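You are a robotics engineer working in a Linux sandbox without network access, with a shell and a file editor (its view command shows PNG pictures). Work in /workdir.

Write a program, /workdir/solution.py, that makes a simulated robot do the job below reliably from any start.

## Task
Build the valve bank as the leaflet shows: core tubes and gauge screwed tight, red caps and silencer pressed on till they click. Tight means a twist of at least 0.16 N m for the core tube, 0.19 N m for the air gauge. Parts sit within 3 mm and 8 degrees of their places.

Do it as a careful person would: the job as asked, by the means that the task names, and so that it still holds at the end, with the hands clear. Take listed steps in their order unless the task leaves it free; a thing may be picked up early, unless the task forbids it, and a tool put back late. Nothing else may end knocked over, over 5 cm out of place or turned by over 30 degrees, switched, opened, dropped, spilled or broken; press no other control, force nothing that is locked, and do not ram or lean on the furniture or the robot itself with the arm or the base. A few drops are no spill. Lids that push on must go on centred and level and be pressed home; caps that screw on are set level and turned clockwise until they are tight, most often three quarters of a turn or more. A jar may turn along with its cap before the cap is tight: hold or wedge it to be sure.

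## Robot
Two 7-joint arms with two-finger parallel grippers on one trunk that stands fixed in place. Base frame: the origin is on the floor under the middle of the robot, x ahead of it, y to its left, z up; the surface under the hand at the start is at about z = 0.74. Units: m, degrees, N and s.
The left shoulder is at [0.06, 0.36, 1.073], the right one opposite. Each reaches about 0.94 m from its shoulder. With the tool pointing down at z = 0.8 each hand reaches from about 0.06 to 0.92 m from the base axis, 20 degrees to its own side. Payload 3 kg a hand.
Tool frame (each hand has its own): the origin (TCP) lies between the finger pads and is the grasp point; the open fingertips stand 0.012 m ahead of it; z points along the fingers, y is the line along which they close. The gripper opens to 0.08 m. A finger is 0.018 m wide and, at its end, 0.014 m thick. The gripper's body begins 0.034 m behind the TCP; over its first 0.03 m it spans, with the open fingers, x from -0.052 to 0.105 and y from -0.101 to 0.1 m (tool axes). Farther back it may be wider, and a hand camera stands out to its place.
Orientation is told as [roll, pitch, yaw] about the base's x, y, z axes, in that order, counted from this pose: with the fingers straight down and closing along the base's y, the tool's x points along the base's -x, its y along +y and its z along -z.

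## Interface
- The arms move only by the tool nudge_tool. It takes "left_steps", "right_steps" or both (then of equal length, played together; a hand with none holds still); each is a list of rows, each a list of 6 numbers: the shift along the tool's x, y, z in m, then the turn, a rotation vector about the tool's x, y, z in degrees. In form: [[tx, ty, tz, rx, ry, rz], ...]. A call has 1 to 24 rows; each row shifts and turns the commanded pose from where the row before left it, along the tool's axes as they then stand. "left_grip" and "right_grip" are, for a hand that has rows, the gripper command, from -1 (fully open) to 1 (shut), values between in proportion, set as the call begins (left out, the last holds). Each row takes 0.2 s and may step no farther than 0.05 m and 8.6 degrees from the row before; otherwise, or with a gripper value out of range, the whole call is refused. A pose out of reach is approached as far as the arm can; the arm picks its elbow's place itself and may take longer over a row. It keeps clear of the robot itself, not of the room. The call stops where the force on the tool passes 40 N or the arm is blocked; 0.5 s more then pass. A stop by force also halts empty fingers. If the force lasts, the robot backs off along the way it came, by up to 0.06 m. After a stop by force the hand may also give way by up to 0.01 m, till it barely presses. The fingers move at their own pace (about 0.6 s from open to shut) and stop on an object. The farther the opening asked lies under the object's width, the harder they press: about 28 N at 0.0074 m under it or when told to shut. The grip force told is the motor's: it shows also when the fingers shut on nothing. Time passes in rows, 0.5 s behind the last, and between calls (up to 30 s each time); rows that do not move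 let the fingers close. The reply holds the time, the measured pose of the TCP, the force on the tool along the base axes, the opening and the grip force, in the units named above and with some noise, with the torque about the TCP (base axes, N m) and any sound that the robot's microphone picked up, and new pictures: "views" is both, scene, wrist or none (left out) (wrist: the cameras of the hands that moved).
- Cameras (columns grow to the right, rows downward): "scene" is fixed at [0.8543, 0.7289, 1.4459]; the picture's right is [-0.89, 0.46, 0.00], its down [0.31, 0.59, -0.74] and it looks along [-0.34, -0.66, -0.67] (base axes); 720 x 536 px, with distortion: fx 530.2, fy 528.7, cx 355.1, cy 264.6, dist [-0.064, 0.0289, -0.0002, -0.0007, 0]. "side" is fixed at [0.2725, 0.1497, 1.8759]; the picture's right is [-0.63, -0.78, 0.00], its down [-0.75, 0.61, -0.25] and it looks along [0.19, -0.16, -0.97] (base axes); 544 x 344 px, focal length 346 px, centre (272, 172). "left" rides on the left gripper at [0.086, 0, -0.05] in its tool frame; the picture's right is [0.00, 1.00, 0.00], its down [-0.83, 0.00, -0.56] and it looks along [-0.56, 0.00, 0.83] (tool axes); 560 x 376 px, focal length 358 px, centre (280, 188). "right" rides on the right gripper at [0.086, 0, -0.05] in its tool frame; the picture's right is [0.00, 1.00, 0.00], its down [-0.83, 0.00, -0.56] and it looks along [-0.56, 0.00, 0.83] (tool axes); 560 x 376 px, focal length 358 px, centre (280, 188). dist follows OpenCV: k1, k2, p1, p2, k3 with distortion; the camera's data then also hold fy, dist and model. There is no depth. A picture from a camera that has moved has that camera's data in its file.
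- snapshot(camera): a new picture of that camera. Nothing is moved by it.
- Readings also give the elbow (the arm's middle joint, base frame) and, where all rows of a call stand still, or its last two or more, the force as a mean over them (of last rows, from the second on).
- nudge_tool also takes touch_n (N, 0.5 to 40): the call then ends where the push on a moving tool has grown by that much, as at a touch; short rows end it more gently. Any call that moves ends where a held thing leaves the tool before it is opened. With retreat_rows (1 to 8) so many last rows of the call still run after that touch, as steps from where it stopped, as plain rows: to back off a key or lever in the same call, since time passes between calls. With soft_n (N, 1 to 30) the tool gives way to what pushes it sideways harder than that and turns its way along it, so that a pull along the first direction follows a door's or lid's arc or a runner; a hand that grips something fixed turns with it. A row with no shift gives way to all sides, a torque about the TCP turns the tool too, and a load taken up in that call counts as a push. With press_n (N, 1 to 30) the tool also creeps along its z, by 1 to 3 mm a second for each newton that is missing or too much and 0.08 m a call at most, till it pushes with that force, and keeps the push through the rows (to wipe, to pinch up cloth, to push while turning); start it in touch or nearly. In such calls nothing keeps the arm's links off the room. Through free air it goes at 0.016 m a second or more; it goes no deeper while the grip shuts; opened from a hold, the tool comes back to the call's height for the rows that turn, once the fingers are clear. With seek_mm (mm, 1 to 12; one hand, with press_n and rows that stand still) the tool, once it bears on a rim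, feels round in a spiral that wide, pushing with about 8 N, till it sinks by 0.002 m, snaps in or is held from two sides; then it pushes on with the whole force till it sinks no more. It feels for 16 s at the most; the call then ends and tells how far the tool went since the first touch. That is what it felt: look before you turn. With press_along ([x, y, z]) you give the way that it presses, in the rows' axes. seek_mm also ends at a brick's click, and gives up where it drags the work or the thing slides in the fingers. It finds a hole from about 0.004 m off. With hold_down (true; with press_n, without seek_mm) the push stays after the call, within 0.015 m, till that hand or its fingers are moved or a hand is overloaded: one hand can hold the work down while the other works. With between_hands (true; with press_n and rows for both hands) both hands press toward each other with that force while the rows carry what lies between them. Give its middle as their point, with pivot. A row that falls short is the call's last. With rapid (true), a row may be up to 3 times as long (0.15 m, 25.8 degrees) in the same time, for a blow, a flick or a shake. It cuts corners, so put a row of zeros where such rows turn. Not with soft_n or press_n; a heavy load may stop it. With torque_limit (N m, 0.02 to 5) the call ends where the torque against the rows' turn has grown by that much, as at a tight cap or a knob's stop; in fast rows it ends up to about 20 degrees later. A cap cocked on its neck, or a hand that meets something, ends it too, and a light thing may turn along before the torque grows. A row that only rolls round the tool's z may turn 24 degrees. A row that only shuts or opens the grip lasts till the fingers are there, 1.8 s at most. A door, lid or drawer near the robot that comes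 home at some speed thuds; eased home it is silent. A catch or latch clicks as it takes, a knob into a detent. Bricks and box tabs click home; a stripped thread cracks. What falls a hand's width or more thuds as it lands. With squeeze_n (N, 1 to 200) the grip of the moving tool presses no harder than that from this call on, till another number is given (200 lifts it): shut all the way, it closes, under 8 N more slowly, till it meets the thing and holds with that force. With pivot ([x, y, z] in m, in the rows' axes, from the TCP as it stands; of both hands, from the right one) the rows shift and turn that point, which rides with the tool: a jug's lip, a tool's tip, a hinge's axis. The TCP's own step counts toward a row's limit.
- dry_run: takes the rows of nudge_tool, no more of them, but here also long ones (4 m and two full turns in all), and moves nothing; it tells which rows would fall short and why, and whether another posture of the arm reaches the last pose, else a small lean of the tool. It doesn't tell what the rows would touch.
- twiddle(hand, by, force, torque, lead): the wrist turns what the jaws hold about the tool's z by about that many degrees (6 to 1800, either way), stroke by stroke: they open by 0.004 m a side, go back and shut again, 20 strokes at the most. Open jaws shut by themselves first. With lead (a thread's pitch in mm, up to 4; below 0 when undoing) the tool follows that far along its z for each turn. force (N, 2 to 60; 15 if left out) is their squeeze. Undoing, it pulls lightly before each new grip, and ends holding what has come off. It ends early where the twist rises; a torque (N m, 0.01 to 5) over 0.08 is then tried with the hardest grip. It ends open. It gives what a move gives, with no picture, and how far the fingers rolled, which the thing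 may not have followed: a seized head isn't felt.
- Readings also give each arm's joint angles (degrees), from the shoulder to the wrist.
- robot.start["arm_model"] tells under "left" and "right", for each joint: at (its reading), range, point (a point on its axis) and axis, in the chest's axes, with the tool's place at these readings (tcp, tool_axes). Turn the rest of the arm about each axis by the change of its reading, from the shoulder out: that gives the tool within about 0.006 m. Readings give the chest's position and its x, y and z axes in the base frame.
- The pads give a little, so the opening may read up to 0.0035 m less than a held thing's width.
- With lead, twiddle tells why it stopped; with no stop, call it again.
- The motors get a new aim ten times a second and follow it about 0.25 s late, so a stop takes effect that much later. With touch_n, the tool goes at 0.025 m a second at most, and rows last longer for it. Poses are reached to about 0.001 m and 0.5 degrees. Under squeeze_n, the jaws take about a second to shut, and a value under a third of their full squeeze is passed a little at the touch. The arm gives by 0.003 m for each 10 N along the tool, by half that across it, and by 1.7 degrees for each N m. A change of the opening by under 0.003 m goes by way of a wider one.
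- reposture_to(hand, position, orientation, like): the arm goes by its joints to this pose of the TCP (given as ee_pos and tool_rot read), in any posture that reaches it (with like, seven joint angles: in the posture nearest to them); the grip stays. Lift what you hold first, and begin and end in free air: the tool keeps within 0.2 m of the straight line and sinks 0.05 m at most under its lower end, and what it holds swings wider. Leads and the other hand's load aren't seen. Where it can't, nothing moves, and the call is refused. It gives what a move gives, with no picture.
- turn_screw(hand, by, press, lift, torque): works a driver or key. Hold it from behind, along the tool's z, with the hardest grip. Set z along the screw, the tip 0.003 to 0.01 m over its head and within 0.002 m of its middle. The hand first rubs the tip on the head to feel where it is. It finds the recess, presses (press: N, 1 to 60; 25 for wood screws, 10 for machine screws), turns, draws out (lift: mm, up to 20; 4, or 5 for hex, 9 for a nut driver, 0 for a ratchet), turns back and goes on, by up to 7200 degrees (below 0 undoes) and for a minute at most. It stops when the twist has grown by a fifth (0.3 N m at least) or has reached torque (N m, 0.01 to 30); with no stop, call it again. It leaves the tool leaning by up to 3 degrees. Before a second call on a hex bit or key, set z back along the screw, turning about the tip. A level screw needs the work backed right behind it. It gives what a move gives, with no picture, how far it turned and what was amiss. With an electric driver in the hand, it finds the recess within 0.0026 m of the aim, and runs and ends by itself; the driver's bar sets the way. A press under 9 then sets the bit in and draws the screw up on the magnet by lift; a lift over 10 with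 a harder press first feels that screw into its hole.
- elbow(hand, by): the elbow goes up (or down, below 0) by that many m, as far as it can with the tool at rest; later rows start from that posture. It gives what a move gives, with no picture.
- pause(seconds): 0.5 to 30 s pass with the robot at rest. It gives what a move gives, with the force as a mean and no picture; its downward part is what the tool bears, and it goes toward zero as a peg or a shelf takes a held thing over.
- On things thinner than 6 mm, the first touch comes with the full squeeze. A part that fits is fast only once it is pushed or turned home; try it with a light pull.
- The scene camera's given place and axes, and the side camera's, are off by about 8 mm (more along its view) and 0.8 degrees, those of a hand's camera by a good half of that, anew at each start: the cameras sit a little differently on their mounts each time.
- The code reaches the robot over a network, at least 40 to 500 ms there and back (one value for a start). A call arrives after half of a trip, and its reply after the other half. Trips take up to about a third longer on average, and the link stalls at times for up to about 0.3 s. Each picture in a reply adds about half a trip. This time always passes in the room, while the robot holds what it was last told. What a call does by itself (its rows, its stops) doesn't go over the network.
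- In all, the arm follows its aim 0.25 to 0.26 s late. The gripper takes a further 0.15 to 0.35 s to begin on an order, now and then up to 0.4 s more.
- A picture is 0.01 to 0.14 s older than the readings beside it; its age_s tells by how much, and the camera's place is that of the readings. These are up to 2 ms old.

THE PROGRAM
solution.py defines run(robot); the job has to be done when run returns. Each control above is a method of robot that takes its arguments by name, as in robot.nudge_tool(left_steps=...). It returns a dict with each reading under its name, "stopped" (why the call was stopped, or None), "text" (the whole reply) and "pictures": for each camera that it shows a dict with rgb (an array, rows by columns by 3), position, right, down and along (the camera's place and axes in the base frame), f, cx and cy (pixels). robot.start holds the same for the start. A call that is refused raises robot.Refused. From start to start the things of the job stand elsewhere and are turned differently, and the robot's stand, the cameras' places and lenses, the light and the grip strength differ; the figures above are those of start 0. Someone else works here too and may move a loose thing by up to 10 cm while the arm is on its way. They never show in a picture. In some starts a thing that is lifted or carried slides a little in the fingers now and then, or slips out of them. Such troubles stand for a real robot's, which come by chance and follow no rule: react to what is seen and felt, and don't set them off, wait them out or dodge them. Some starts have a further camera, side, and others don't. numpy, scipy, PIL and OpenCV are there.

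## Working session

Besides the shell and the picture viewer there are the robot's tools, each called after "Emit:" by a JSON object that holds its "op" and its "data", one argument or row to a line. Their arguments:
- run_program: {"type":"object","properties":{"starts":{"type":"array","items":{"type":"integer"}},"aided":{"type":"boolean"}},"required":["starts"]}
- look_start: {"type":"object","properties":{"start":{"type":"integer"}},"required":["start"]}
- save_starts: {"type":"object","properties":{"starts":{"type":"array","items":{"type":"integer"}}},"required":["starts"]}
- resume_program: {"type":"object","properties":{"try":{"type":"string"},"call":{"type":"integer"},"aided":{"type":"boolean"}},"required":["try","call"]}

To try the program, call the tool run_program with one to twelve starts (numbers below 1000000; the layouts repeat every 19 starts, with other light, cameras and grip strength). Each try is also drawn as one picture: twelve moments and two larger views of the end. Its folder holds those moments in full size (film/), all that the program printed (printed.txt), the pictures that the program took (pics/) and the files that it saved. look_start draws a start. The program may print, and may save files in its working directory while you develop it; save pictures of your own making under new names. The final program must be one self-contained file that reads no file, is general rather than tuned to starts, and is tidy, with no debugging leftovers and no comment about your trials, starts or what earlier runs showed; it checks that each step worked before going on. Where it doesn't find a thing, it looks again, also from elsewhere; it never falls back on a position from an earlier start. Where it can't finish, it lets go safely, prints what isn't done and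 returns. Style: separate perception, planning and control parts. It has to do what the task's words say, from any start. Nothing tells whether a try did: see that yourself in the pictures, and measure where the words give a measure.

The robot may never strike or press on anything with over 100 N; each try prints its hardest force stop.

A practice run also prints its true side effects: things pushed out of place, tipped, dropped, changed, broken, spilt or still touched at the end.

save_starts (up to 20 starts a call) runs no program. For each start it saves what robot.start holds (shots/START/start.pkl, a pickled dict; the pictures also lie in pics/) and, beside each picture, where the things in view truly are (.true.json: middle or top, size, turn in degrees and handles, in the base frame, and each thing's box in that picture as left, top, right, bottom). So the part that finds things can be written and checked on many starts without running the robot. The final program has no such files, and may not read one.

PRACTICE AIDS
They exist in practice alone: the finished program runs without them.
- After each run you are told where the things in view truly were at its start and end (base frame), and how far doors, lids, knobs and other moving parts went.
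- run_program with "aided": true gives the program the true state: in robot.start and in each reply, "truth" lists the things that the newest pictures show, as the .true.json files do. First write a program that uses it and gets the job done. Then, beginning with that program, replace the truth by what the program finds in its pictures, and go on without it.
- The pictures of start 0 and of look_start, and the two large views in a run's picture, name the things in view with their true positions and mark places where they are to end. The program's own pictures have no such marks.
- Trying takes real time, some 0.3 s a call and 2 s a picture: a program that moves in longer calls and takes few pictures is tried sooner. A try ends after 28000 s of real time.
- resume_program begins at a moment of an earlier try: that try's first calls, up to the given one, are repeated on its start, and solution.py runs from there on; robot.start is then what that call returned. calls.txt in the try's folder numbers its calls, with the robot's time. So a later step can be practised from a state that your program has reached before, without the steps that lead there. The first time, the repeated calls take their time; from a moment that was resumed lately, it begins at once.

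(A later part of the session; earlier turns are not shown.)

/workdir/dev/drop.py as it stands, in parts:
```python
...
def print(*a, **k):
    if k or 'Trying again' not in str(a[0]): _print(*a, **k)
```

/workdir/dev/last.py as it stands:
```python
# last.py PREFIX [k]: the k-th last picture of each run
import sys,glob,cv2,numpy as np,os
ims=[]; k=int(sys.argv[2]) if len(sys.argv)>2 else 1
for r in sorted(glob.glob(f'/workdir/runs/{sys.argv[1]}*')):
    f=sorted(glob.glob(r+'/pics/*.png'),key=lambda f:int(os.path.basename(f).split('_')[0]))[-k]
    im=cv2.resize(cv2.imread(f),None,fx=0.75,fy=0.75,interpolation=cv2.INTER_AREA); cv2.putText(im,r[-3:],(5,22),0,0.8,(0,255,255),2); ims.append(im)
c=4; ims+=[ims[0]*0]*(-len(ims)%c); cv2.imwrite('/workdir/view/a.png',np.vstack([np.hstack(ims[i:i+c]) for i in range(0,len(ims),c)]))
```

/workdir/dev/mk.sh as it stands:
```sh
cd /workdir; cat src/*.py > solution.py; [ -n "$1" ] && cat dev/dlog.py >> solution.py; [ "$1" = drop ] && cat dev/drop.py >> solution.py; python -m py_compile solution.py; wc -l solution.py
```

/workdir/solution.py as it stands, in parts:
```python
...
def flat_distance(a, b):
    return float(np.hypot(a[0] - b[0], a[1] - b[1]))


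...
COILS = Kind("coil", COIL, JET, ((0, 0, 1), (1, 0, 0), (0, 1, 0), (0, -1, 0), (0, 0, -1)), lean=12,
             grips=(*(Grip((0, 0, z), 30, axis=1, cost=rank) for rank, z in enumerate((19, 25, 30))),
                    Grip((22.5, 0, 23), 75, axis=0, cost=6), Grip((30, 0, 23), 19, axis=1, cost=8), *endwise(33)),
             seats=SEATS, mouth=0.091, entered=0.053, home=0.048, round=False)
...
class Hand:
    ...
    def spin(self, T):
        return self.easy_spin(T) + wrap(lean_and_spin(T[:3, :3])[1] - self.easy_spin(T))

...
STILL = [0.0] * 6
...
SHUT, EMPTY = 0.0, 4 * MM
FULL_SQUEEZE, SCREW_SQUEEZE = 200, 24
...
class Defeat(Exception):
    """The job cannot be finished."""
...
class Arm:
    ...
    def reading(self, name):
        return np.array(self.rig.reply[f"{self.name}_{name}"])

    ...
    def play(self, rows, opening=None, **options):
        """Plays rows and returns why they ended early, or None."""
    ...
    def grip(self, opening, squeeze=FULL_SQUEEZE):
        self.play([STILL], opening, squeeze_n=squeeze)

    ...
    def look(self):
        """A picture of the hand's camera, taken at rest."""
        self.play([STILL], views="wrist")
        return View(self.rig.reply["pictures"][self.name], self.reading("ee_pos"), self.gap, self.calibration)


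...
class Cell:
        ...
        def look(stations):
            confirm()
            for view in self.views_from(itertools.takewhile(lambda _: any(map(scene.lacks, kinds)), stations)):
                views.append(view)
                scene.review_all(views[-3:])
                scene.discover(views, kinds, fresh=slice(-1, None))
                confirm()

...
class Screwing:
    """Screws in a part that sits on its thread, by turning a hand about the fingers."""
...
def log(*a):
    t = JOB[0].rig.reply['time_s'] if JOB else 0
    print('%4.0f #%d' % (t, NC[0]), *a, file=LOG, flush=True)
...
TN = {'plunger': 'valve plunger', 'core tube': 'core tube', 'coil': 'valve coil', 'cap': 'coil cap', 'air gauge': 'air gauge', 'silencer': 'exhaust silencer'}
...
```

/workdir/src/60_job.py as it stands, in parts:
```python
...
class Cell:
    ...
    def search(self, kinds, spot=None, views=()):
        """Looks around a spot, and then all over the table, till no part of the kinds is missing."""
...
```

Emit:
{"op": "run_program", "data": {
  "starts": [173,174,175,176,177,178,179,180,181,182,183,184]
}}

```text
start 173: the program ran to its end; ended at 1309 s after 782 calls; force stops 0; side effects: none; picture: runs/023_start173/film.png
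truly, at the start (base frame, m): valve plunger middle [0.461, -0.034, 0.759], turned -4.0 degrees; valve coil middle [0.432, 0.296, 0.757], turned 154.0 degrees; valve plunger middle [0.5, -0.034, 0.759], turned -109.0 degrees; valve coil middle [0.694, 0.281, 0.757], turned -66.0 degrees; valve plunger middle [0.597, -0.199, 0.767], turned 158.0 degrees; valve coil middle [0.705, -0.056, 0.757], turned -167.0 degrees; valve plunger middle [0.474, 0.003, 0.759], turned 135.0 degrees; valve coil middle [0.572, -0.505, 0.757], turned 29.0 degrees; core tube middle [0.698, 0.488, 0.767], turned 169.0 degrees; coil cap middle [0.383, 0.05, 0.747], turned 67.0 degrees; core tube middle [0.666, 0.382, 0.767], turned -166.0 degrees; coil cap middle [0.7, 0.087, 0.747], turned -105.0 degrees; core tube middle [0.352, -0.364, 0.767], turned -150.0 degrees; coil cap middle [0.734, -0.296, 0.747], turned -84.0 degrees; core tube middle [0.757, -0.405, 0.767], turned 128.0 degrees; coil cap middle [0.678, -0.162, 0.747], turned -27.0 degrees
truly, at the end (base frame, m): valve coil middle [0.59, 0.071, 0.805], turned -90.0 degrees; valve coil middle [0.59, 0.01, 0.805], turned -90.0 degrees; valve plunger middle [0.568, -0.11, 0.787], turned 110.0 degrees; valve coil middle [0.59, -0.05, 0.805], turned -90.0 degrees; valve coil middle [0.59, -0.11, 0.805], turned -89.0 degrees; core tube middle [0.568, 0.07, 0.803], turned -92.0 degrees; core tube middle [0.568, 0.01, 0.803], turned -74.0 degrees; coil cap middle [0.568, 0.07, 0.83], turned -35.0 degrees; core tube middle [0.568, -0.05, 0.803], turned 56.0 degrees; coil cap middle [0.568, -0.11, 0.83], turned -44.0 degrees; core tube middle [0.568, -0.11, 0.803], turned -67.0 degrees; coil cap middle [0.568, -0.05, 0.83], turned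 -102.0 degrees; air gauge middle [0.568, -0.17, 0.788], turned -155.0 degrees; exhaust silencer middle [0.568, 0.13, 0.786], turned -33.0 degrees; plunger block middle [0.533, -0.34, 0.751], turned -90.0 degrees; plunger block middle [0.533, 0.3, 0.751], turned -90.0 degrees
Trying again: the core tube is not where it was thought to be.
The valve bank is built.

start 174: the program ran to its end; ended at 1186 s after 739 calls; force stops 0; side effects: none; picture: runs/023_start174/film.png
truly, at the start (base frame, m): valve plunger middle [0.473, 0.219, 0.759], turned 99.0 degrees; valve coil middle [0.617, 0.339, 0.757], turned -119.0 degrees; valve plunger middle [0.481, 0.278, 0.759], turned -17.0 degrees; valve coil middle [0.397, 0.38, 0.757], turned -131.0 degrees; valve plunger middle [0.48, 0.024, 0.759], turned -59.0 degrees; valve coil middle [0.405, -0.087, 0.757], turned 105.0 degrees; valve plunger middle [0.46, -0.426, 0.759], turned -143.0 degrees; valve coil middle [0.615, -0.389, 0.757], turned 84.0 degrees; core tube middle [0.72, 0.199, 0.767], turned -69.0 degrees; coil cap middle [0.826, 0.383, 0.747], turned 117.0 degrees; core tube middle [0.67, 0.501, 0.767], turned -74.0 degrees; coil cap middle [0.718, 0.302, 0.747], turned 95.0 degrees; core tube middle [0.699, 0.023, 0.767], turned -41.0 degrees; coil cap middle [0.693, -0.345, 0.747], turned -54.0 degrees; core tube middle [0.702, -0.13, 0.767], turned 105.0 degrees; coil cap middle [0.808, -0.288, 0.747], turned -9.0 degrees
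truly, at the end (base frame, m): valve plunger middle [0.568, 0.01, 0.787], turned 85.0 degrees; valve coil middle [0.59, 0.01, 0.805], turned -90.0 degrees; valve plunger middle [0.568, 0.07, 0.787], turned -71.0 degrees; valve coil middle [0.59, 0.07, 0.805], turned -90.0 degrees; valve plunger middle [0.568, -0.05, 0.787], turned -74.0 degrees; valve coil middle [0.59, -0.05, 0.805], turned -90.0 degrees; valve plunger middle [0.568, -0.11, 0.787], turned -109.0 degrees; valve coil middle [0.59, -0.11, 0.805], turned -90.0 degrees; core tube middle [0.568, 0.01, 0.803], turned 46.0 degrees; coil cap middle [0.568, 0.07, 0.83], turned 66.0 degrees; core tube middle [0.568, 0.07, 0.803], turned 26.0 degrees; coil cap middle [0.568, 0.01, 0.83], turned 55.0 degrees; core tube middle [0.568, -0.05, 0.803], turned 84.0 degrees; coil cap middle [0.568, -0.11, 0.83], turned 15.0 degrees; core tube middle [0.568, -0.11, 0.803], turned -62.0 degrees; coil cap middle [0.568, -0.05, 0.83], turned 30.0 degrees
Trying again: the core tube is not where it was thought to be.
Trying again: the fingers met something on their way to the cap.
The valve bank is built.

start 175: the program ran to its end; ended at 1882 s after 952 calls; force stops 0; side effects: none; picture: runs/023_start175/film.png
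truly, at the start (base frame, m): valve plunger middle [0.675, 0.411, 0.759], turned -25.0 degrees; valve coil middle [0.71, 0.157, 0.757], turned -29.0 degrees; valve plunger middle [0.609, 0.308, 0.759], turned 86.0 degrees; valve coil middle [0.747, 0.311, 0.757], turned 16.0 degrees; valve plunger middle [0.441, -0.116, 0.759], turned -28.0 degrees; valve coil middle [0.477, 0.096, 0.757], turned -148.0 degrees; valve plunger middle [0.436, -0.249, 0.759], turned 95.0 degrees; valve coil middle [0.465, -0.024, 0.757], turned 138.0 degrees; core tube middle [0.395, 0.374, 0.767], turned 129.0 degrees; coil cap middle [0.791, 0.437, 0.747], turned -16.0 degrees; core tube middle [0.581, 0.584, 0.767], turned -91.0 degrees; coil cap middle [0.685, 0.453, 0.747], turned -49.0 degrees; core tube middle [0.758, 0.079, 0.767], turned -86.0 degrees; coil cap middle [0.54, -0.395, 0.747], turned -13.0 degrees; core tube middle [0.728, 0.019, 0.767], turned -21.0 degrees; coil cap middle [0.788, -0.188, 0.747], turned -11.0 degrees
truly, at the end (base frame, m): valve plunger middle [0.568, 0.17, 0.787], turned -45.0 degrees; valve coil middle [0.59, 0.11, 0.805], turned -91.0 degrees; valve plunger middle [0.568, 0.11, 0.787], turned 62.0 degrees; valve coil middle [0.59, 0.17, 0.805], turned -90.0 degrees; valve plunger middle [0.568, 0.05, 0.787], turned 146.0 degrees; valve coil middle [0.59, -0.01, 0.805], turned -89.0 degrees; valve plunger middle [0.568, -0.01, 0.787], turned 109.0 degrees; valve coil middle [0.59, 0.05, 0.805], turned -90.0 degrees; core tube middle [0.568, 0.11, 0.803], turned -123.0 degrees; coil cap middle [0.568, 0.11, 0.83], turned -66.0 degrees; core tube middle [0.568, 0.17, 0.803], turned -2.0 degrees; coil cap middle [0.568, 0.17, 0.83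], turned -100.0 degrees; core tube middle [0.568, 0.05, 0.803], turned 13.0 degrees; coil cap middle [0.568, -0.01, 0.83], turned 36.0 degrees; core tube middle [0.568, -0.01, 0.803], turned 104.0 degrees; coil cap middle [0.568, 0.05, 0.83], turned 18.0 degrees
Trying again: the left arm was held up: stopped in row 7 (left hand): the held thing left the tool; the commanded pose is now the measured one.
Trying again: the left arm was held up: stopped in row 14 (left hand): the held thing left the tool; the commanded pose is now the measured one.
The valve bank is built.

start 176: the program ran to its end; ended at 1156 s after 685 calls; force stops 0; side effects: none; picture: runs/023_start176/film.png
truly, at the start (base frame, m): valve plunger middle [0.533, 0.106, 0.767], turned -155.0 degrees; valve coil middle [0.649, 0.488, 0.757], turned -47.0 degrees; valve plunger middle [0.496, 0.198, 0.759], turned 0.0 degrees; valve coil middle [0.692, 0.098, 0.757], turned 47.0 degrees; valve plunger middle [0.44, -0.138, 0.759], turned -137.0 degrees; valve coil middle [0.516, -0.523, 0.757], turned 156.0 degrees; valve plunger middle [0.476, -0.428, 0.759], turned 111.0 degrees; valve coil middle [0.699, -0.294, 0.757], turned -56.0 degrees; core tube middle [0.742, 0.438, 0.767], turned -47.0 degrees; coil cap middle [0.6, 0.301, 0.747], turned 28.0 degrees; core tube middle [0.433, 0.271, 0.767], turned -13.0 degrees; coil cap middle [0.66, 0.205, 0.747], turned 63.0 degrees; core tube middle [0.592, -0.486, 0.767], turned 120.0 degrees; coil cap middle [0.68, -0.175, 0.747], turned -120.0 degrees; core tube middle [0.619, -0.359, 0.767], turned 125.0 degrees; coil cap middle [0.437, -0.097, 0.747], turned -79.0 degrees
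truly, at the end (base frame, m): valve plunger middle [0.568, 0.01, 0.787], turned 131.0 degrees; valve coil middle [0.59, 0.07, 0.805], turned -90.0 degrees; valve plunger middle [0.568, 0.07, 0.787], turned 7.0 degrees; valve coil middle [0.59, 0.01, 0.805], turned -91.0 degrees; valve plunger middle [0.568, -0.05, 0.787], turned -142.0 degrees; valve coil middle [0.59, -0.11, 0.805], turned -90.0 degrees; valve plunger middle [0.568, -0.11, 0.787], turned 156.0 degrees; valve coil middle [0.59, -0.05, 0.805], turned -90.0 degrees; core tube middle [0.568, 0.07, 0.803], turned 62.0 degrees; coil cap middle [0.568, 0.07, 0.83], turned -22.0 degrees; core tube middle [0.568, 0.01, 0.803], turned 101.0 degrees; coil cap middle [0.568, 0.01, 0.83], turned -18.0 degrees; core tube middle [0.568, -0.11, 0.803], turned -65.0 degrees; coil cap middle [0.568, -0.11, 0.83], turned -170.0 degrees; core tube middle [0.568, -0.05, 0.803], turned -64.0 degrees; coil cap middle [0.568, -0.05, 0.83], turned -69.0 degrees
The valve bank is built.

start 177: the program ran to its end; ended at 1277 s after 767 calls; force stops 0; side effects: none; picture: runs/023_start177/film.png
truly, at the start (base frame, m): valve plunger middle [0.75, 0.151, 0.759], turned 98.0 degrees; valve coil middle [0.62, 0.196, 0.757], turned 5.0 degrees; valve plunger middle [0.681, 0.011, 0.759], turned 122.0 degrees; valve coil middle [0.593, 0.378, 0.757], turned -87.0 degrees; valve plunger middle [0.667, -0.409, 0.759], turned 30.0 degrees; valve coil middle [0.453, -0.583, 0.757], turned -73.0 degrees; valve plunger middle [0.682, -0.577, 0.759], turned 162.0 degrees; valve coil middle [0.676, -0.346, 0.757], turned 68.0 degrees; core tube middle [0.703, 0.077, 0.767], turned -83.0 degrees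; coil cap middle [0.853, 0.227, 0.747], turned 98.0 degrees; core tube middle [0.764, 0.198, 0.767], turned 173.0 degrees; coil cap middle [0.589, 0.292, 0.747], turned -78.0 degrees; core tube middle [0.655, -0.484, 0.767], turned -135.0 degrees; coil cap middle [0.685, -0.224, 0.747], turned -67.0 degrees; core tube middle [0.46, -0.191, 0.767], turned -44.0 degrees; coil cap middle [0.48, -0.258, 0.747], turned -82.0 degrees
truly, at the end (base frame, m): valve coil middle [0.59, -0.04, 0.805], turned -90.0 degrees; valve coil middle [0.59, 0.02, 0.805], turned -90.0 degrees; valve coil middle [0.59, -0.16, 0.805], turned -90.0 degrees; valve coil middle [0.59, -0.1, 0.805], turned -90.0 degrees; core tube middle [0.568, -0.04, 0.803], turned 41.0 degrees; coil cap middle [0.568, -0.04, 0.83], turned 47.0 degrees; core tube middle [0.568, 0.02, 0.803], turned -75.0 degrees; coil cap middle [0.568, 0.02, 0.83], turned -148.0 degrees; core tube middle [0.568, -0.16, 0.803], turned 40.0 degrees; coil cap middle [0.568, -0.1, 0.83], turned -106.0 degrees; core tube middle [0.568, -0.1, 0.803], turned 112.0 degrees; coil cap middle [0.568, -0.16, 0.83], turned -41.0 degrees; air gauge middle [0.568, -0.22, 0.788], turned 54.0 degrees; exhaust silencer middle [0.568, 0.08, 0.786], turned 56.0 degrees; plunger block middle [0.533, -0.39, 0.751], turned -90.0 degrees; plunger block middle [0.533, 0.25, 0.751], turned -90.0 degrees
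The valve bank is built.

start 178: the program ran to its end; ended at 1809 s after 977 calls; force stops 0; side effects: none; picture: runs/023_start178/film.png
truly, at the start (base frame, m): valve plunger middle [0.504, -0.066, 0.759], turned 176.0 degrees; valve coil middle [0.736, 0.429, 0.757], turned 27.0 degrees; valve plunger middle [0.771, 0.092, 0.759], turned -96.0 degrees; valve coil middle [0.782, 0.25, 0.757], turned -38.0 degrees; valve plunger middle [0.773, -0.307, 0.759], turned 39.0 degrees; valve coil middle [0.795, -0.137, 0.757], turned -17.0 degrees; valve plunger middle [0.511, -0.366, 0.759], turned -101.0 degrees; valve coil middle [0.561, -0.557, 0.757], turned 114.0 degrees; core tube middle [0.465, 0.43, 0.767], turned -89.0 degrees; coil cap middle [0.788, -0.058, 0.747], turned 107.0 degrees; core tube middle [0.709, 0.206, 0.767], turned -88.0 degrees; coil cap middle [0.794, 0.045, 0.747], turned -165.0 degrees; core tube middle [0.539, -0.235, 0.767], turned 85.0 degrees; coil cap middle [0.925, -0.353, 0.747], turned -132.0 degrees; core tube middle [0.67, -0.432, 0.767], turned -133.0 degrees; coil cap middle [0.487, -0.468, 0.747], turned -97.0 degrees
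truly, at the end (base frame, m): valve plunger middle [0.618, -0.099, 0.787], turned 171.0 degrees; valve coil middle [0.64, 0.02, 0.805], turned -90.0 degrees; valve plunger middle [0.618, -0.04, 0.787], turned -100.0 degrees; valve coil middle [0.64, -0.04, 0.805], turned -90.0 degrees; valve plunger middle [0.618, -0.16, 0.787], turned 97.0 degrees; valve coil middle [0.64, -0.1, 0.805], turned -90.0 degrees; valve plunger middle [0.618, 0.02, 0.787], turned 11.0 degrees; valve coil middle [0.641, -0.16, 0.805], turned -90.0 degrees; core tube middle [0.618, 0.02, 0.803], turned 20.0 degrees; coil cap middle [0.618, -0.04, 0.83], turned 157.0 degrees; coil cap middle [0.618, 0.02, 0.83], turned 145.0 degrees; core tube middle [0.618, -0.1, 0.803], turned -130.0 degrees; coil cap middle [0.618, -0.1, 0.83], turned 138.0 degrees; core tube middle [0.618, -0.16, 0.803], turned 32.0 degrees; coil cap middle [0.618, -0.16, 0.83], turned -37.0 degrees; air gauge middle [0.618, -0.22, 0.788], turned 177.0 degrees
Trying again: the right arm was held up: stopped in row 8 (right hand): the held thing left the tool; the commanded pose is now the measured one.
Trying again: the right arm was held up: stopped in row 17 (right hand): the held thing left the tool; the commanded pose is now the measured one.
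Trying again: the fingers did not close on the coil.
The valve bank is built.

start 179: the program ran to its end; ended at 1424 s after 735 calls; force stops 0; side effects: none; picture: runs/023_start179/film.png
truly, at the start (base frame, m): valve plunger middle [0.456, 0.057, 0.759], turned 90.0 degrees; valve coil middle [0.708, 0.409, 0.757], turned -112.0 degrees; valve plunger middle [0.688, 0.281, 0.759], turned -146.0 degrees; valve coil middle [0.407, 0.251, 0.757], turned 126.0 degrees; valve plunger middle [0.607, -0.04, 0.767], turned -46.0 degrees; valve coil middle [0.842, -0.363, 0.757], turned -106.0 degrees; valve plunger middle [0.484, 0.11, 0.759], turned 61.0 degrees; valve coil middle [0.386, -0.109, 0.757], turned -88.0 degrees; core tube middle [0.456, 0.378, 0.767], turned 40.0 degrees; coil cap middle [0.647, 0.345, 0.747], turned 103.0 degrees; core tube middle [0.694, 0.095, 0.767], turned 78.0 degrees; coil cap middle [0.625, 0.548, 0.747], turned 81.0 degrees; core tube middle [0.622, -0.298, 0.767], turned 39.0 degrees; coil cap middle [0.443, 0.005, 0.747], turned -165.0 degrees; core tube middle [0.474, -0.268, 0.767], turned 117.0 degrees; coil cap middle [0.72, 0.027, 0.747], turned 23.0 degrees
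truly, at the end (base frame, m): valve plunger middle [0.568, 0.051, 0.787], turned 95.0 degrees; valve coil middle [0.59, 0.17, 0.805], turned -90.0 degrees; valve coil middle [0.59, 0.11, 0.805], turned -90.0 degrees; valve plunger middle [0.568, -0.01, 0.787], turned -1.0 degrees; valve coil middle [0.59, -0.01, 0.805], turned -90.0 degrees; valve plunger middle [0.568, 0.111, 0.787], turned 61.0 degrees; valve coil middle [0.59, 0.05, 0.805], turned -90.0 degrees; core tube middle [0.568, 0.17, 0.803], turned 146.0 degrees; coil cap middle [0.568, 0.11, 0.83], turned 63.0 degrees; core tube middle [0.568, 0.11, 0.803], turned -143.0 degrees; coil cap middle [0.568, 0.17, 0.83], turned 20.0 degrees; core tube middle [0.568, -0.01, 0.803], turned -152.0 degrees; coil cap middle [0.568, -0.01, 0.83], turned -165.0 degrees; core tube middle [0.568, 0.05, 0.803], turned -63.0 degrees; coil cap middle [0.568, 0.05, 0.83], turned 103.0 degrees; air gauge middle [0.568, -0.07, 0.788], turned -168.0 degrees
Trying again: the fingers have no room at the cap.
The valve bank is built.

start 180: the program ran to its end; ended at 1396 s after 858 calls; force stops 0; side effects: none; picture: runs/023_start180/film.png
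truly, at the start (base frame, m): valve plunger middle [0.714, 0.431, 0.759], turned 51.0 degrees; valve coil middle [0.902, 0.514, 0.757], turned 53.0 degrees; valve plunger middle [0.763, 0.041, 0.759], turned -112.0 degrees; valve coil middle [0.694, 0.272, 0.757], turned 166.0 degrees; valve plunger middle [0.801, -0.476, 0.759], turned 43.0 degrees; valve coil middle [0.549, 0.062, 0.757], turned -90.0 degrees; valve plunger middle [0.834, -0.121, 0.759], turned -156.0 degrees; valve coil middle [0.604, -0.527, 0.757], turned -118.0 degrees; core tube middle [0.505, 0.277, 0.767], turned 158.0 degrees; coil cap middle [0.791, 0.208, 0.747], turned 141.0 degrees; core tube middle [0.809, 0.342, 0.767], turned 175.0 degrees; coil cap middle [0.787, 0.128, 0.747], turned 48.0 degrees; core tube middle [0.738, -0.3, 0.767], turned 65.0 degrees; coil cap middle [0.797, -0.417, 0.747], turned 166.0 degrees; core tube middle [0.801, -0.222, 0.767], turned 171.0 degrees; coil cap middle [0.495, -0.12, 0.747], turned 110.0 degrees
truly, at the end (base frame, m): valve coil middle [0.69, 0.07, 0.805], turned -90.0 degrees; valve coil middle [0.69, 0.01, 0.805], turned -90.0 degrees; valve coil middle [0.69, -0.05, 0.805], turned -90.0 degrees; valve coil middle [0.69, -0.11, 0.805], turned -90.0 degrees; coil cap middle [0.668, 0.07, 0.83], turned 110.0 degrees; core tube middle [0.668, 0.07, 0.803], turned -64.0 degrees; coil cap middle [0.668, 0.01, 0.83], turned 75.0 degrees; core tube middle [0.668, -0.11, 0.803], turned -140.0 degrees; coil cap middle [0.668, -0.11, 0.83], turned -146.0 degrees; core tube middle [0.668, -0.05, 0.803], turned -97.0 degrees; coil cap middle [0.668, -0.05, 0.83], turned 129.0 degrees; air gauge middle [0.668, -0.17, 0.788], turned 96.0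 degrees; exhaust silencer middle [0.668, 0.13, 0.786], turned 145.0 degrees; plunger block middle [0.633, -0.34, 0.751], turned -90.0 degrees
Trying again: the right arm was held up: stopped in row 8 (right hand): the held thing left the tool; the commanded pose is now the measured one.
Trying again: the right arm was held up: stopped in row 11 (right hand): the held thing left the tool; the commanded pose is now the measured one.
Trying again: the left arm was held up: stopped in row 15 (left hand): the held thing left the tool; the commanded pose is now the measured one.
The valve bank is built.

start 181: the program ran to its end; ended at 1692 s after 841 calls; force stops 0; side effects: none; picture: runs/023_start181/film.png
truly, at the start (base frame, m): valve plunger middle [0.798, 0.086, 0.759], turned -132.0 degrees; valve coil middle [0.792, -0.003, 0.757], turned -155.0 degrees; valve plunger middle [0.615, 0.513, 0.759], turned -25.0 degrees; valve coil middle [0.776, 0.441, 0.757], turned 163.0 degrees; valve plunger middle [0.857, -0.404, 0.759], turned 12.0 degrees; valve coil middle [0.786, -0.106, 0.757], turned 16.0 degrees; valve plunger middle [0.876, -0.233, 0.759], turned -41.0 degrees; valve coil middle [0.584, -0.173, 0.757], turned 171.0 degrees; core tube middle [0.737, 0.568, 0.767], turned -172.0 degrees; coil cap middle [0.734, 0.269, 0.747], turned 124.0 degrees; core tube middle [0.816, 0.254, 0.767], turned -170.0 degrees; coil cap middle [0.837, 0.155, 0.747], turned 59.0 degrees; core tube middle [0.66, -0.37, 0.767], turned -127.0 degrees; coil cap middle [0.861, -0.276, 0.747], turned -38.0 degrees; core tube middle [0.676, -0.251, 0.767], turned -49.0 degrees; coil cap middle [0.623, -0.316, 0.747], turned 66.0 degrees
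truly, at the end (base frame, m): valve coil middle [0.69, 0.06, 0.805], turned -90.0 degrees; valve coil middle [0.69, 0.121, 0.805], turned -90.0 degrees; valve coil middle [0.69, 0.0, 0.805], turned -90.0 degrees; valve coil middle [0.69, -0.06, 0.805], turned -90.0 degrees; core tube middle [0.668, 0.12, 0.803], turned -72.0 degrees; coil cap middle [0.668, 0.12, 0.83], turned 84.0 degrees; core tube middle [0.668, 0.06, 0.803], turned -51.0 degrees; coil cap middle [0.668, 0.06, 0.83], turned -26.0 degrees; core tube middle [0.668, -0.06, 0.803], turned 39.0 degrees; coil cap middle [0.668, 0.0, 0.83], turned 32.0 degrees; core tube middle [0.668, 0.0, 0.803], turned 112.0 degrees; coil cap middle [0.668, -0.06, 0.83], turned 105.0 degrees; air gauge middle [0.668, -0.12, 0.788], turned 36.0 degrees; exhaust silencer middle [0.668, 0.18, 0.786], turned 105.0 degrees; plunger block middle [0.633, 0.35, 0.751], turned -90.0 degrees
Trying again: the coil is not where it was thought to be.
The valve bank is built.

start 182: the program ran to its end; ended at 1410 s after 734 calls; force stops 0; side effects: none; picture: runs/023_start182/film.png
truly, at the start (base frame, m): valve plunger middle [0.524, 0.357, 0.759], turned 61.0 degrees; valve coil middle [0.704, 0.377, 0.757], turned 32.0 degrees; valve plunger middle [0.625, 0.428, 0.759], turned -115.0 degrees; valve coil middle [0.739, 0.084, 0.757], turned -25.0 degrees; valve plunger middle [0.53, -0.392, 0.759], turned 129.0 degrees; valve coil middle [0.479, 0.079, 0.757], turned 30.0 degrees; valve plunger middle [0.721, 0.015, 0.759], turned 29.0 degrees; valve coil middle [0.733, -0.341, 0.757], turned -107.0 degrees; core tube middle [0.834, 0.372, 0.767], turned -90.0 degrees; coil cap middle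 [0.572, 0.501, 0.747], turned -48.0 degrees; core tube middle [0.735, 0.216, 0.767], turned 166.0 degrees; coil cap middle [0.845, 0.305, 0.747], turned 48.0 degrees; core tube middle [0.771, -0.044, 0.767], turned 148.0 degrees; coil cap middle [0.782, -0.402, 0.747], turned 53.0 degrees; core tube middle [0.717, -0.491, 0.767], turned 148.0 degrees; coil cap middle [0.772, -0.121, 0.747], turned -94.0 degrees
truly, at the end (base frame, m): valve plunger middle [0.618, 0.06, 0.787], turned 28.0 degrees; valve coil middle [0.64, 0.12, 0.805], turned -90.0 degrees; valve plunger middle [0.618, 0.12, 0.787], turned 172.0 degrees; valve coil middle [0.64, 0.0, 0.805], turned -90.0 degrees; valve plunger middle [0.618, -0.06, 0.787], turned 174.0 degrees; valve coil middle [0.64, 0.06, 0.805], turned -91.0 degrees; valve plunger middle [0.618, 0.0, 0.787], turned 95.0 degrees; valve coil middle [0.64, -0.06, 0.805], turned -90.0 degrees; core tube middle [0.618, 0.12, 0.803], turned 20.0 degrees; coil cap middle [0.618, 0.12, 0.83], turned -108.0 degrees; core tube middle [0.618, 0.06, 0.803], turned -63.0 degrees; coil cap middle [0.618, 0.06, 0.83], turned 9.0 degrees; core tube middle [0.618, 0.0, 0.803], turned -26.0 degrees; coil cap middle [0.618, -0.06, 0.83], turned 103.0 degrees; core tube middle [0.618, -0.06, 0.803], turned -21.0 degrees; coil cap middle [0.618, 0.0, 0.83], turned -14.0 degrees
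The valve bank is built.

start 183: the program ran to its end; ended at 1265 s after 737 calls; force stops 0; side effects: none; picture: runs/023_start183/film.png
truly, at the start (base frame, m): valve plunger middle [0.629, 0.419, 0.759], turned -61.0 degrees; valve coil middle [0.437, 0.239, 0.757], turned 27.0 degrees; valve plunger middle [0.655, 0.173, 0.759], turned -52.0 degrees; valve coil middle [0.717, 0.009, 0.757], turned -72.0 degrees; valve plunger middle [0.697, -0.116, 0.759], turned 134.0 degrees; valve coil middle [0.618, -0.271, 0.757], turned 72.0 degrees; valve plunger middle [0.63, -0.518, 0.759], turned 126.0 degrees; valve coil middle [0.391, -0.245, 0.757], turned -64.0 degrees; core tube middle [0.692, 0.451, 0.767], turned 29.0 degrees; coil cap middle [0.881, 0.321, 0.747], turned 21.0 degrees; core tube middle [0.671, 0.285, 0.767], turned 157.0 degrees; coil cap middle [0.576, 0.426, 0.747], turned -118.0 degrees; core tube middle [0.66, -0.343, 0.767], turned 78.0 degrees; coil cap middle [0.591, -0.382, 0.747], turned 134.0 degrees; core tube middle [0.624, -0.455, 0.767], turned 91.0 degrees; coil cap middle [0.764, -0.266, 0.747], turned 82.0 degrees
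truly, at the end (base frame, m): valve coil middle [0.59, 0.07, 0.805], turned -90.0 degrees; valve coil middle [0.59, 0.01, 0.805], turned -90.0 degrees; valve coil middle [0.59, -0.11, 0.805], turned -90.0 degrees; valve coil middle [0.59, -0.05, 0.805], turned -90.0 degrees; core tube middle [0.568, 0.07, 0.803], turned 140.0 degrees; coil cap middle [0.568, 0.01, 0.83], turned -50.0 degrees; core tube middle [0.568, 0.01, 0.803], turned -91.0 degrees; coil cap middle [0.568, 0.07, 0.83], turned -168.0 degrees; core tube middle [0.568, -0.05, 0.803], turned -111.0 degrees; coil cap middle [0.568, -0.11, 0.83], turned -157.0 degrees; core tube middle [0.568, -0.11, 0.803], turned -105.0 degrees; coil cap middle [0.568, -0.05, 0.83], turned 132.0 degrees; air gauge middle [0.568, -0.17, 0.788], turned -90.0 degrees; exhaust silencer middle [0.568, 0.13, 0.786], turned -165.0 degrees; plunger block middle [0.533, -0.34, 0.751], turned -90.0 degrees; plunger block middle [0.533, 0.3, 0.751], turned -90.0 degrees
Trying again: the core tube is not where it was thought to be.
The valve bank is built.

start 184: the program ran to its end; ended at 1390 s after 771 calls; force stops 0; side effects: none; picture: runs/023_start184/film.png
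truly, at the start (base frame, m): valve plunger middle [0.525, 0.498, 0.759], turned 67.0 degrees; valve coil middle [0.593, 0.593, 0.757], turned 45.0 degrees; valve plunger middle [0.718, 0.403, 0.746], turned -177.0 degrees; valve coil middle [0.676, 0.347, 0.757], turned 46.0 degrees; valve plunger middle [0.764, 0.041, 0.759], turned -115.0 degrees; valve coil middle [0.683, -0.139, 0.757], turned -35.0 degrees; valve plunger middle [0.665, -0.274, 0.759], turned 28.0 degrees; valve coil middle [0.658, -0.352, 0.757], turned 179.0 degrees; core tube middle [0.786, 0.187, 0.767], turned -123.0 degrees; coil cap middle [0.718, 0.453, 0.747], turned -76.0 degrees; core tube middle [0.745, 0.601, 0.767], turned 73.0 degrees; coil cap middle [0.78, 0.516, 0.747], turned -16.0 degrees; core tube middle [0.401, -0.304, 0.767], turned 132.0 degrees; coil cap middle [0.831, -0.346, 0.747], turned -8.0 degrees; core tube middle [0.711, -0.265, 0.767], turned 55.0 degrees; coil cap middle [0.494, -0.154, 0.747], turned -168.0 degrees
truly, at the end (base frame, m): valve coil middle [0.64, 0.171, 0.805], turned -90.0 degrees; valve coil middle [0.64, 0.111, 0.805], turned -90.0 degrees; valve coil middle [0.64, 0.051, 0.805], turned -90.0 degrees; valve coil middle [0.64, -0.01, 0.805], turned -90.0 degrees; core tube middle [0.618, 0.11, 0.803], turned -23.0 degrees; coil cap middle [0.618, 0.11, 0.83], turned -125.0 degrees; core tube middle [0.618, 0.17, 0.803], turned 173.0 degrees; coil cap middle [0.618, 0.17, 0.83], turned -76.0 degrees; core tube middle [0.618, -0.01, 0.803], turned -75.0 degrees; coil cap middle [0.618, -0.01, 0.83], turned 32.0 degrees; core tube middle [0.618, 0.05, 0.803], turned -136.0 degrees; coil cap middle [0.618, 0.05, 0.83], turned -149.0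 degrees; air gauge middle [0.618, -0.07, 0.788], turned 77.0 degrees; exhaust silencer middle [0.618, 0.23, 0.786], turned -86.0 degrees; plunger block middle [0.583, 0.4, 0.751], turned -90.0 degrees
Trying again: the core tube is not where it was thought to be.
The valve bank is built.
```

```bash
cd /workdir; grep -B4 -A1 "met something" runs/023_start174/log.txt | cut -c1-200; echo; grep -B3 -A3 "did not close" runs/023_start178/log.txt | cut -c1-170; echo; grep -B3 -A3 "no room at" runs/023_start179/log.txt | cut -c1-170; echo; grep -h -E "SHORT|LOW ELBOW|LEANT|TAMP|CAUGHT|MISSING|RECONS|HEARD|UNWIND" runs/023*/log.txt | sed -E 's/^ *[0-9]+ #[0-9]+ +//; s/[0-9.]+/N/g' | cut -c1-140 | sort | uniq -c | sort -rn | head -20; grep -h "torque_limit': 0.2" runs/023_start17[34]/replies.txt | sed -E 's/p=.* T=/T=/; s/q=\[[^]]*\]//' | cut -c1-330 | head -4
```

```text
 954 #591   in foot 48.2  
 958 #594   check v65 coil  ['share 0.97 broad 1.15'] 
 965 #598 MOVE cap(0.6933 -0.3450 0.7470) t0 s0.98 right [0.693 -0.345 0.753 y50 p0] o0.040 -> [0.568 -0.110 0.836 y90 p0] seat c-3.8 
 970 #600   aim v66 corr (0.0 -0.6) s1.00 
 974 #602   TROUBLE in take the fingers met something on their way to the cap
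 976 #603   ABORTED gap 0.0399 

1321 #712 MOVE coil(0.5609 -0.5563 0.7562) t0 s0.82 right [0.582 -0.547 0.771 y23 p0] o0.046 -> [0.618 -0.160 0.819 y-180 p0] seat c-3.0 
1325 #714   aim v80 corr (0.3 0.2) s0.95 
1331 #718   GONE coil(0.5613 -0.5563 0.7562) t0 s0.95 
1331 #718   TROUBLE in take the fingers did not close on the coil
1334 #720   ABORTED gap 0.0078 
1349 #730   NEW coil(0.6166 -0.6371 0.7562) t0 s0.89 
1349 #730   inspect (0.580 -0.549) v[81, 82, 83] lacks []:  

1239 #639   check v74 cap  ['share 1.00 broad 1.16'] 
1239 #640 MOVE cap(0.7200 0.0269 0.7470) t0 s0.98 left [0.716 0.027 0.757 y180 p0] o0.040 -> [0.569 0.047 0.840 y-75 p0] seat c8.4 
1247 #643   aim v75 corr (0.0 0.0) cap(0.7204 0.0265 0.7470) t0 s1.03 
1247 #643   TROUBLE in aim the fingers have no room at the cap
1249 #644   ABORTED gap 0.0396 
1268 #654   inspect (0.716 0.029) v[76, 77, 78] lacks []:  
1268 #655 MOVE cap(0.7202 0.0267 0.7470) t0 s0.99 left [0.723 0.027 0.756 y-170 p15] o0.040 -> [0.430 0.002 0.756 y-90 p15] TABLE c4.4 

      2 UNWIND right 
      2 HEARD ['heard: thud']
      1 UNWIND left 
      1 RECONSIDERED plunger cpu N
242 t=381.4 left n=24 {'torque_limit': 0.24} T=[0.04 0.01 0.02] gap=0.0284 gf=20.7 el=1.2833  stopped in row 3 (left hand): the torque grew by the amount asked; the commanded pose is now the measured one
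301 t=479.4 left n=24 {'torque_limit': 0.24} T=[0.03 -0.02 -0.07] gap=0.029 gf=22.0 el=1.2914  stopped in row 11 (left hand): the torque grew by the amount asked; the commanded pose is now the measured one
366 t=587.8 right n=24 {'torque_limit': 0.24} T=[0.01 0.02 -0.08] gap=0.0288 gf=19.7 el=1.3033  stopped in row 16 (right hand): the torque grew by the amount asked; the commanded pose is now the measured one
494 t=802.9 left n=24 {'torque_limit': 0.24} T=[0.01 0.01 -0.03] gap=0.0283 gf=21.7 el=1.2486  stopped in row 8 (left hand): the torque grew by the amount asked; the commanded pose is now the measured one
```

```bash
cd /workdir && python - <<'E'
import glob,re,numpy as np
T={0.24:[],0.27:[]}
for f in sorted(glob.glob('runs/02[23]*/replies.txt')):
    for l in open(f):
        m=re.search(r"'torque_limit': (0\.2\d*)",l)
        if m:
            t=[float(x) for x in re.search(r" T=\[([^]]*)\]",l).group(1).split()]
            T[round(float(m.group(1)),2)].append((t[2],'torque' in l.split('q=')[1]))
for k,v in T.items():
    a=np.array([t for t,s in v if s]); print(k,len(v),'stopped',len(a),'Tz after stop min/med/max',abs(a).min(),np.median(abs(a)),abs(a).max())
E
sed -i 's/for r in sorted/for r in sorted/' dev/last.py; python dev/last.py 023 2
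```

```text
0.24 72 stopped 72 Tz after stop min/med/max 0.01 0.06 0.18
0.27 20 stopped 18 Tz after stop min/med/max 0.03 0.135 0.23
```

View /workdir/view/a.png

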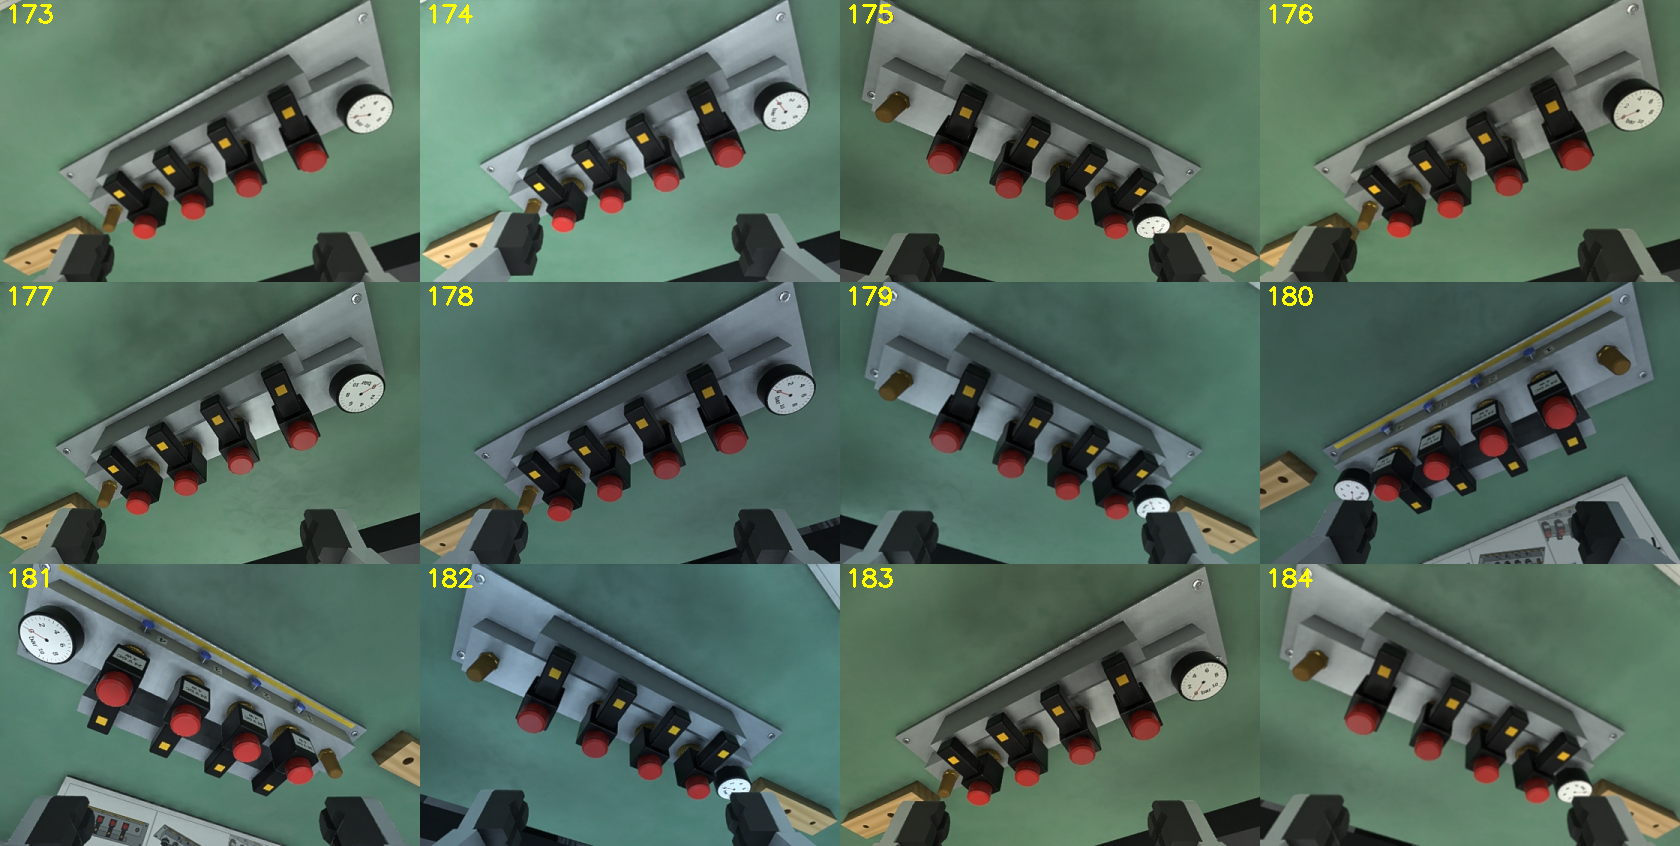

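```bash
cd /workdir && grep -E "^(599|600|601|602|603) " runs/023_start174/replies.txt | cut -c1-330; cat > dev/tq.py <<'E'


# ---------------- development: measure the twist that a tightened part bears ----------------
_tighten = Screwing.tighten
def tighten(s):
    r = _tighten(s); arm = s.arm
    if r:
        def yaw():
            arm.look()
            L = [t for t in arm.rig.reply.get('truth') or [] if t['name'] == TN[s.kind.name] and flat_distance(np.array(t['centre']), s.seat) < 0.005]
            return (L[0]['yaw'], L[0]['centre'][2]) if L else None
        opening = arm.gap; y0 = yaw(); arm.grip(SHUT, squeeze=SCREW_SQUEEZE); a0 = arm.hand.spin(arm.pose); out = []
        t0 = arm.reading('ft_torque')[2]
        for k in range(16):
            arm.play([[0, 0, 0, 0, 0, 0.7], STILL, STILL]); t = arm.reading('ft_torque')[2]
            out.append('%.2f' % t)
            if t > s.thread.tight + 0.03: break
        a1 = arm.hand.spin(arm.pose); arm.grip(opening)
        log('TQ', s.kind.name, 't0 %.2f' % t0, ' '.join(out), 'hand %.1f' % (a0 - a1), y0, yaw())
    return r
Screwing.tighten = tighten
_fa = fit_all
def fit_all(cell, kind):
    if kind is COILS: raise Defeat('measured')
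    _fa(cell, kind)
E
sh dev/mk.sh log && cat dev/tq.py >> solution.py && python -m py_compile solution.py
```

```text
599 t=968.8 right n=14 {'squeeze_n': 200 'right_grip': 0.0} p=[0.6931 -0.3446 0.8162] r=[-0.6 0.1 50.1] F=[0.5 -0.1 -0.2] T=[0.01 0.0 0.0] gap=0.0399 gf=0.0 el=1.2773 q=[-16.0 37.1 18.1 107.8 -18.7 37.5 -36.5] 
600 t=969.5 right n=1 {'views': 'wrist'} p=[0.6931 -0.3448 0.8161] r=[-0.6 0.1 50.1] F=[0.3 -0.6 -0.1] T=[-0.01 0.0 0.0] gap=0.0399 gf=0.1 el=1.2773 q=[-16.0 37.1 18.1 107.8 -18.7 37.5 -36.5] 
601 t=970.7 right n=2 {'right_grip': 0.0} p=[0.6936 -0.3446 0.8072] r=[0.0 -0.3 50.1] F=[0.5 0.4 -0.2] T=[0.0 0.0 -0.02] gap=0.0399 gf=0.0 el=1.2729 q=[-16.3 38.3 18.2 107.3 -18.4 37.0 -37.0] 
602 t=973.9 right n=12 {'touch_n': 6} p=[0.6951 -0.3444 0.7523] r=[0.0 -0.3 50.1] F=[-0.6 -0.5 -0.3] T=[0.02 0.0 0.01] gap=0.0399 gf=0.2 el=1.2376 q=[-15.4 45.4 16.8 104.6 -21.9 33.0 -34.9] stopped in row 12 (right hand): the force on the tool changed by as much as was asked; the commanded pose now lies on the row's line, as far
603 t=975.5 right n=5 {} p=[0.6946 -0.345 0.8133] r=[0.0 -0.3 50.1] F=[-0.3 -0.8 0.1] T=[-0.02 0.02 -0.03] gap=0.0399 gf=0.0 el=1.2722 q=[-17.4 37.9 19.5 107.3 -19.2 37.8 -36.6] 
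2287 solution.py
```

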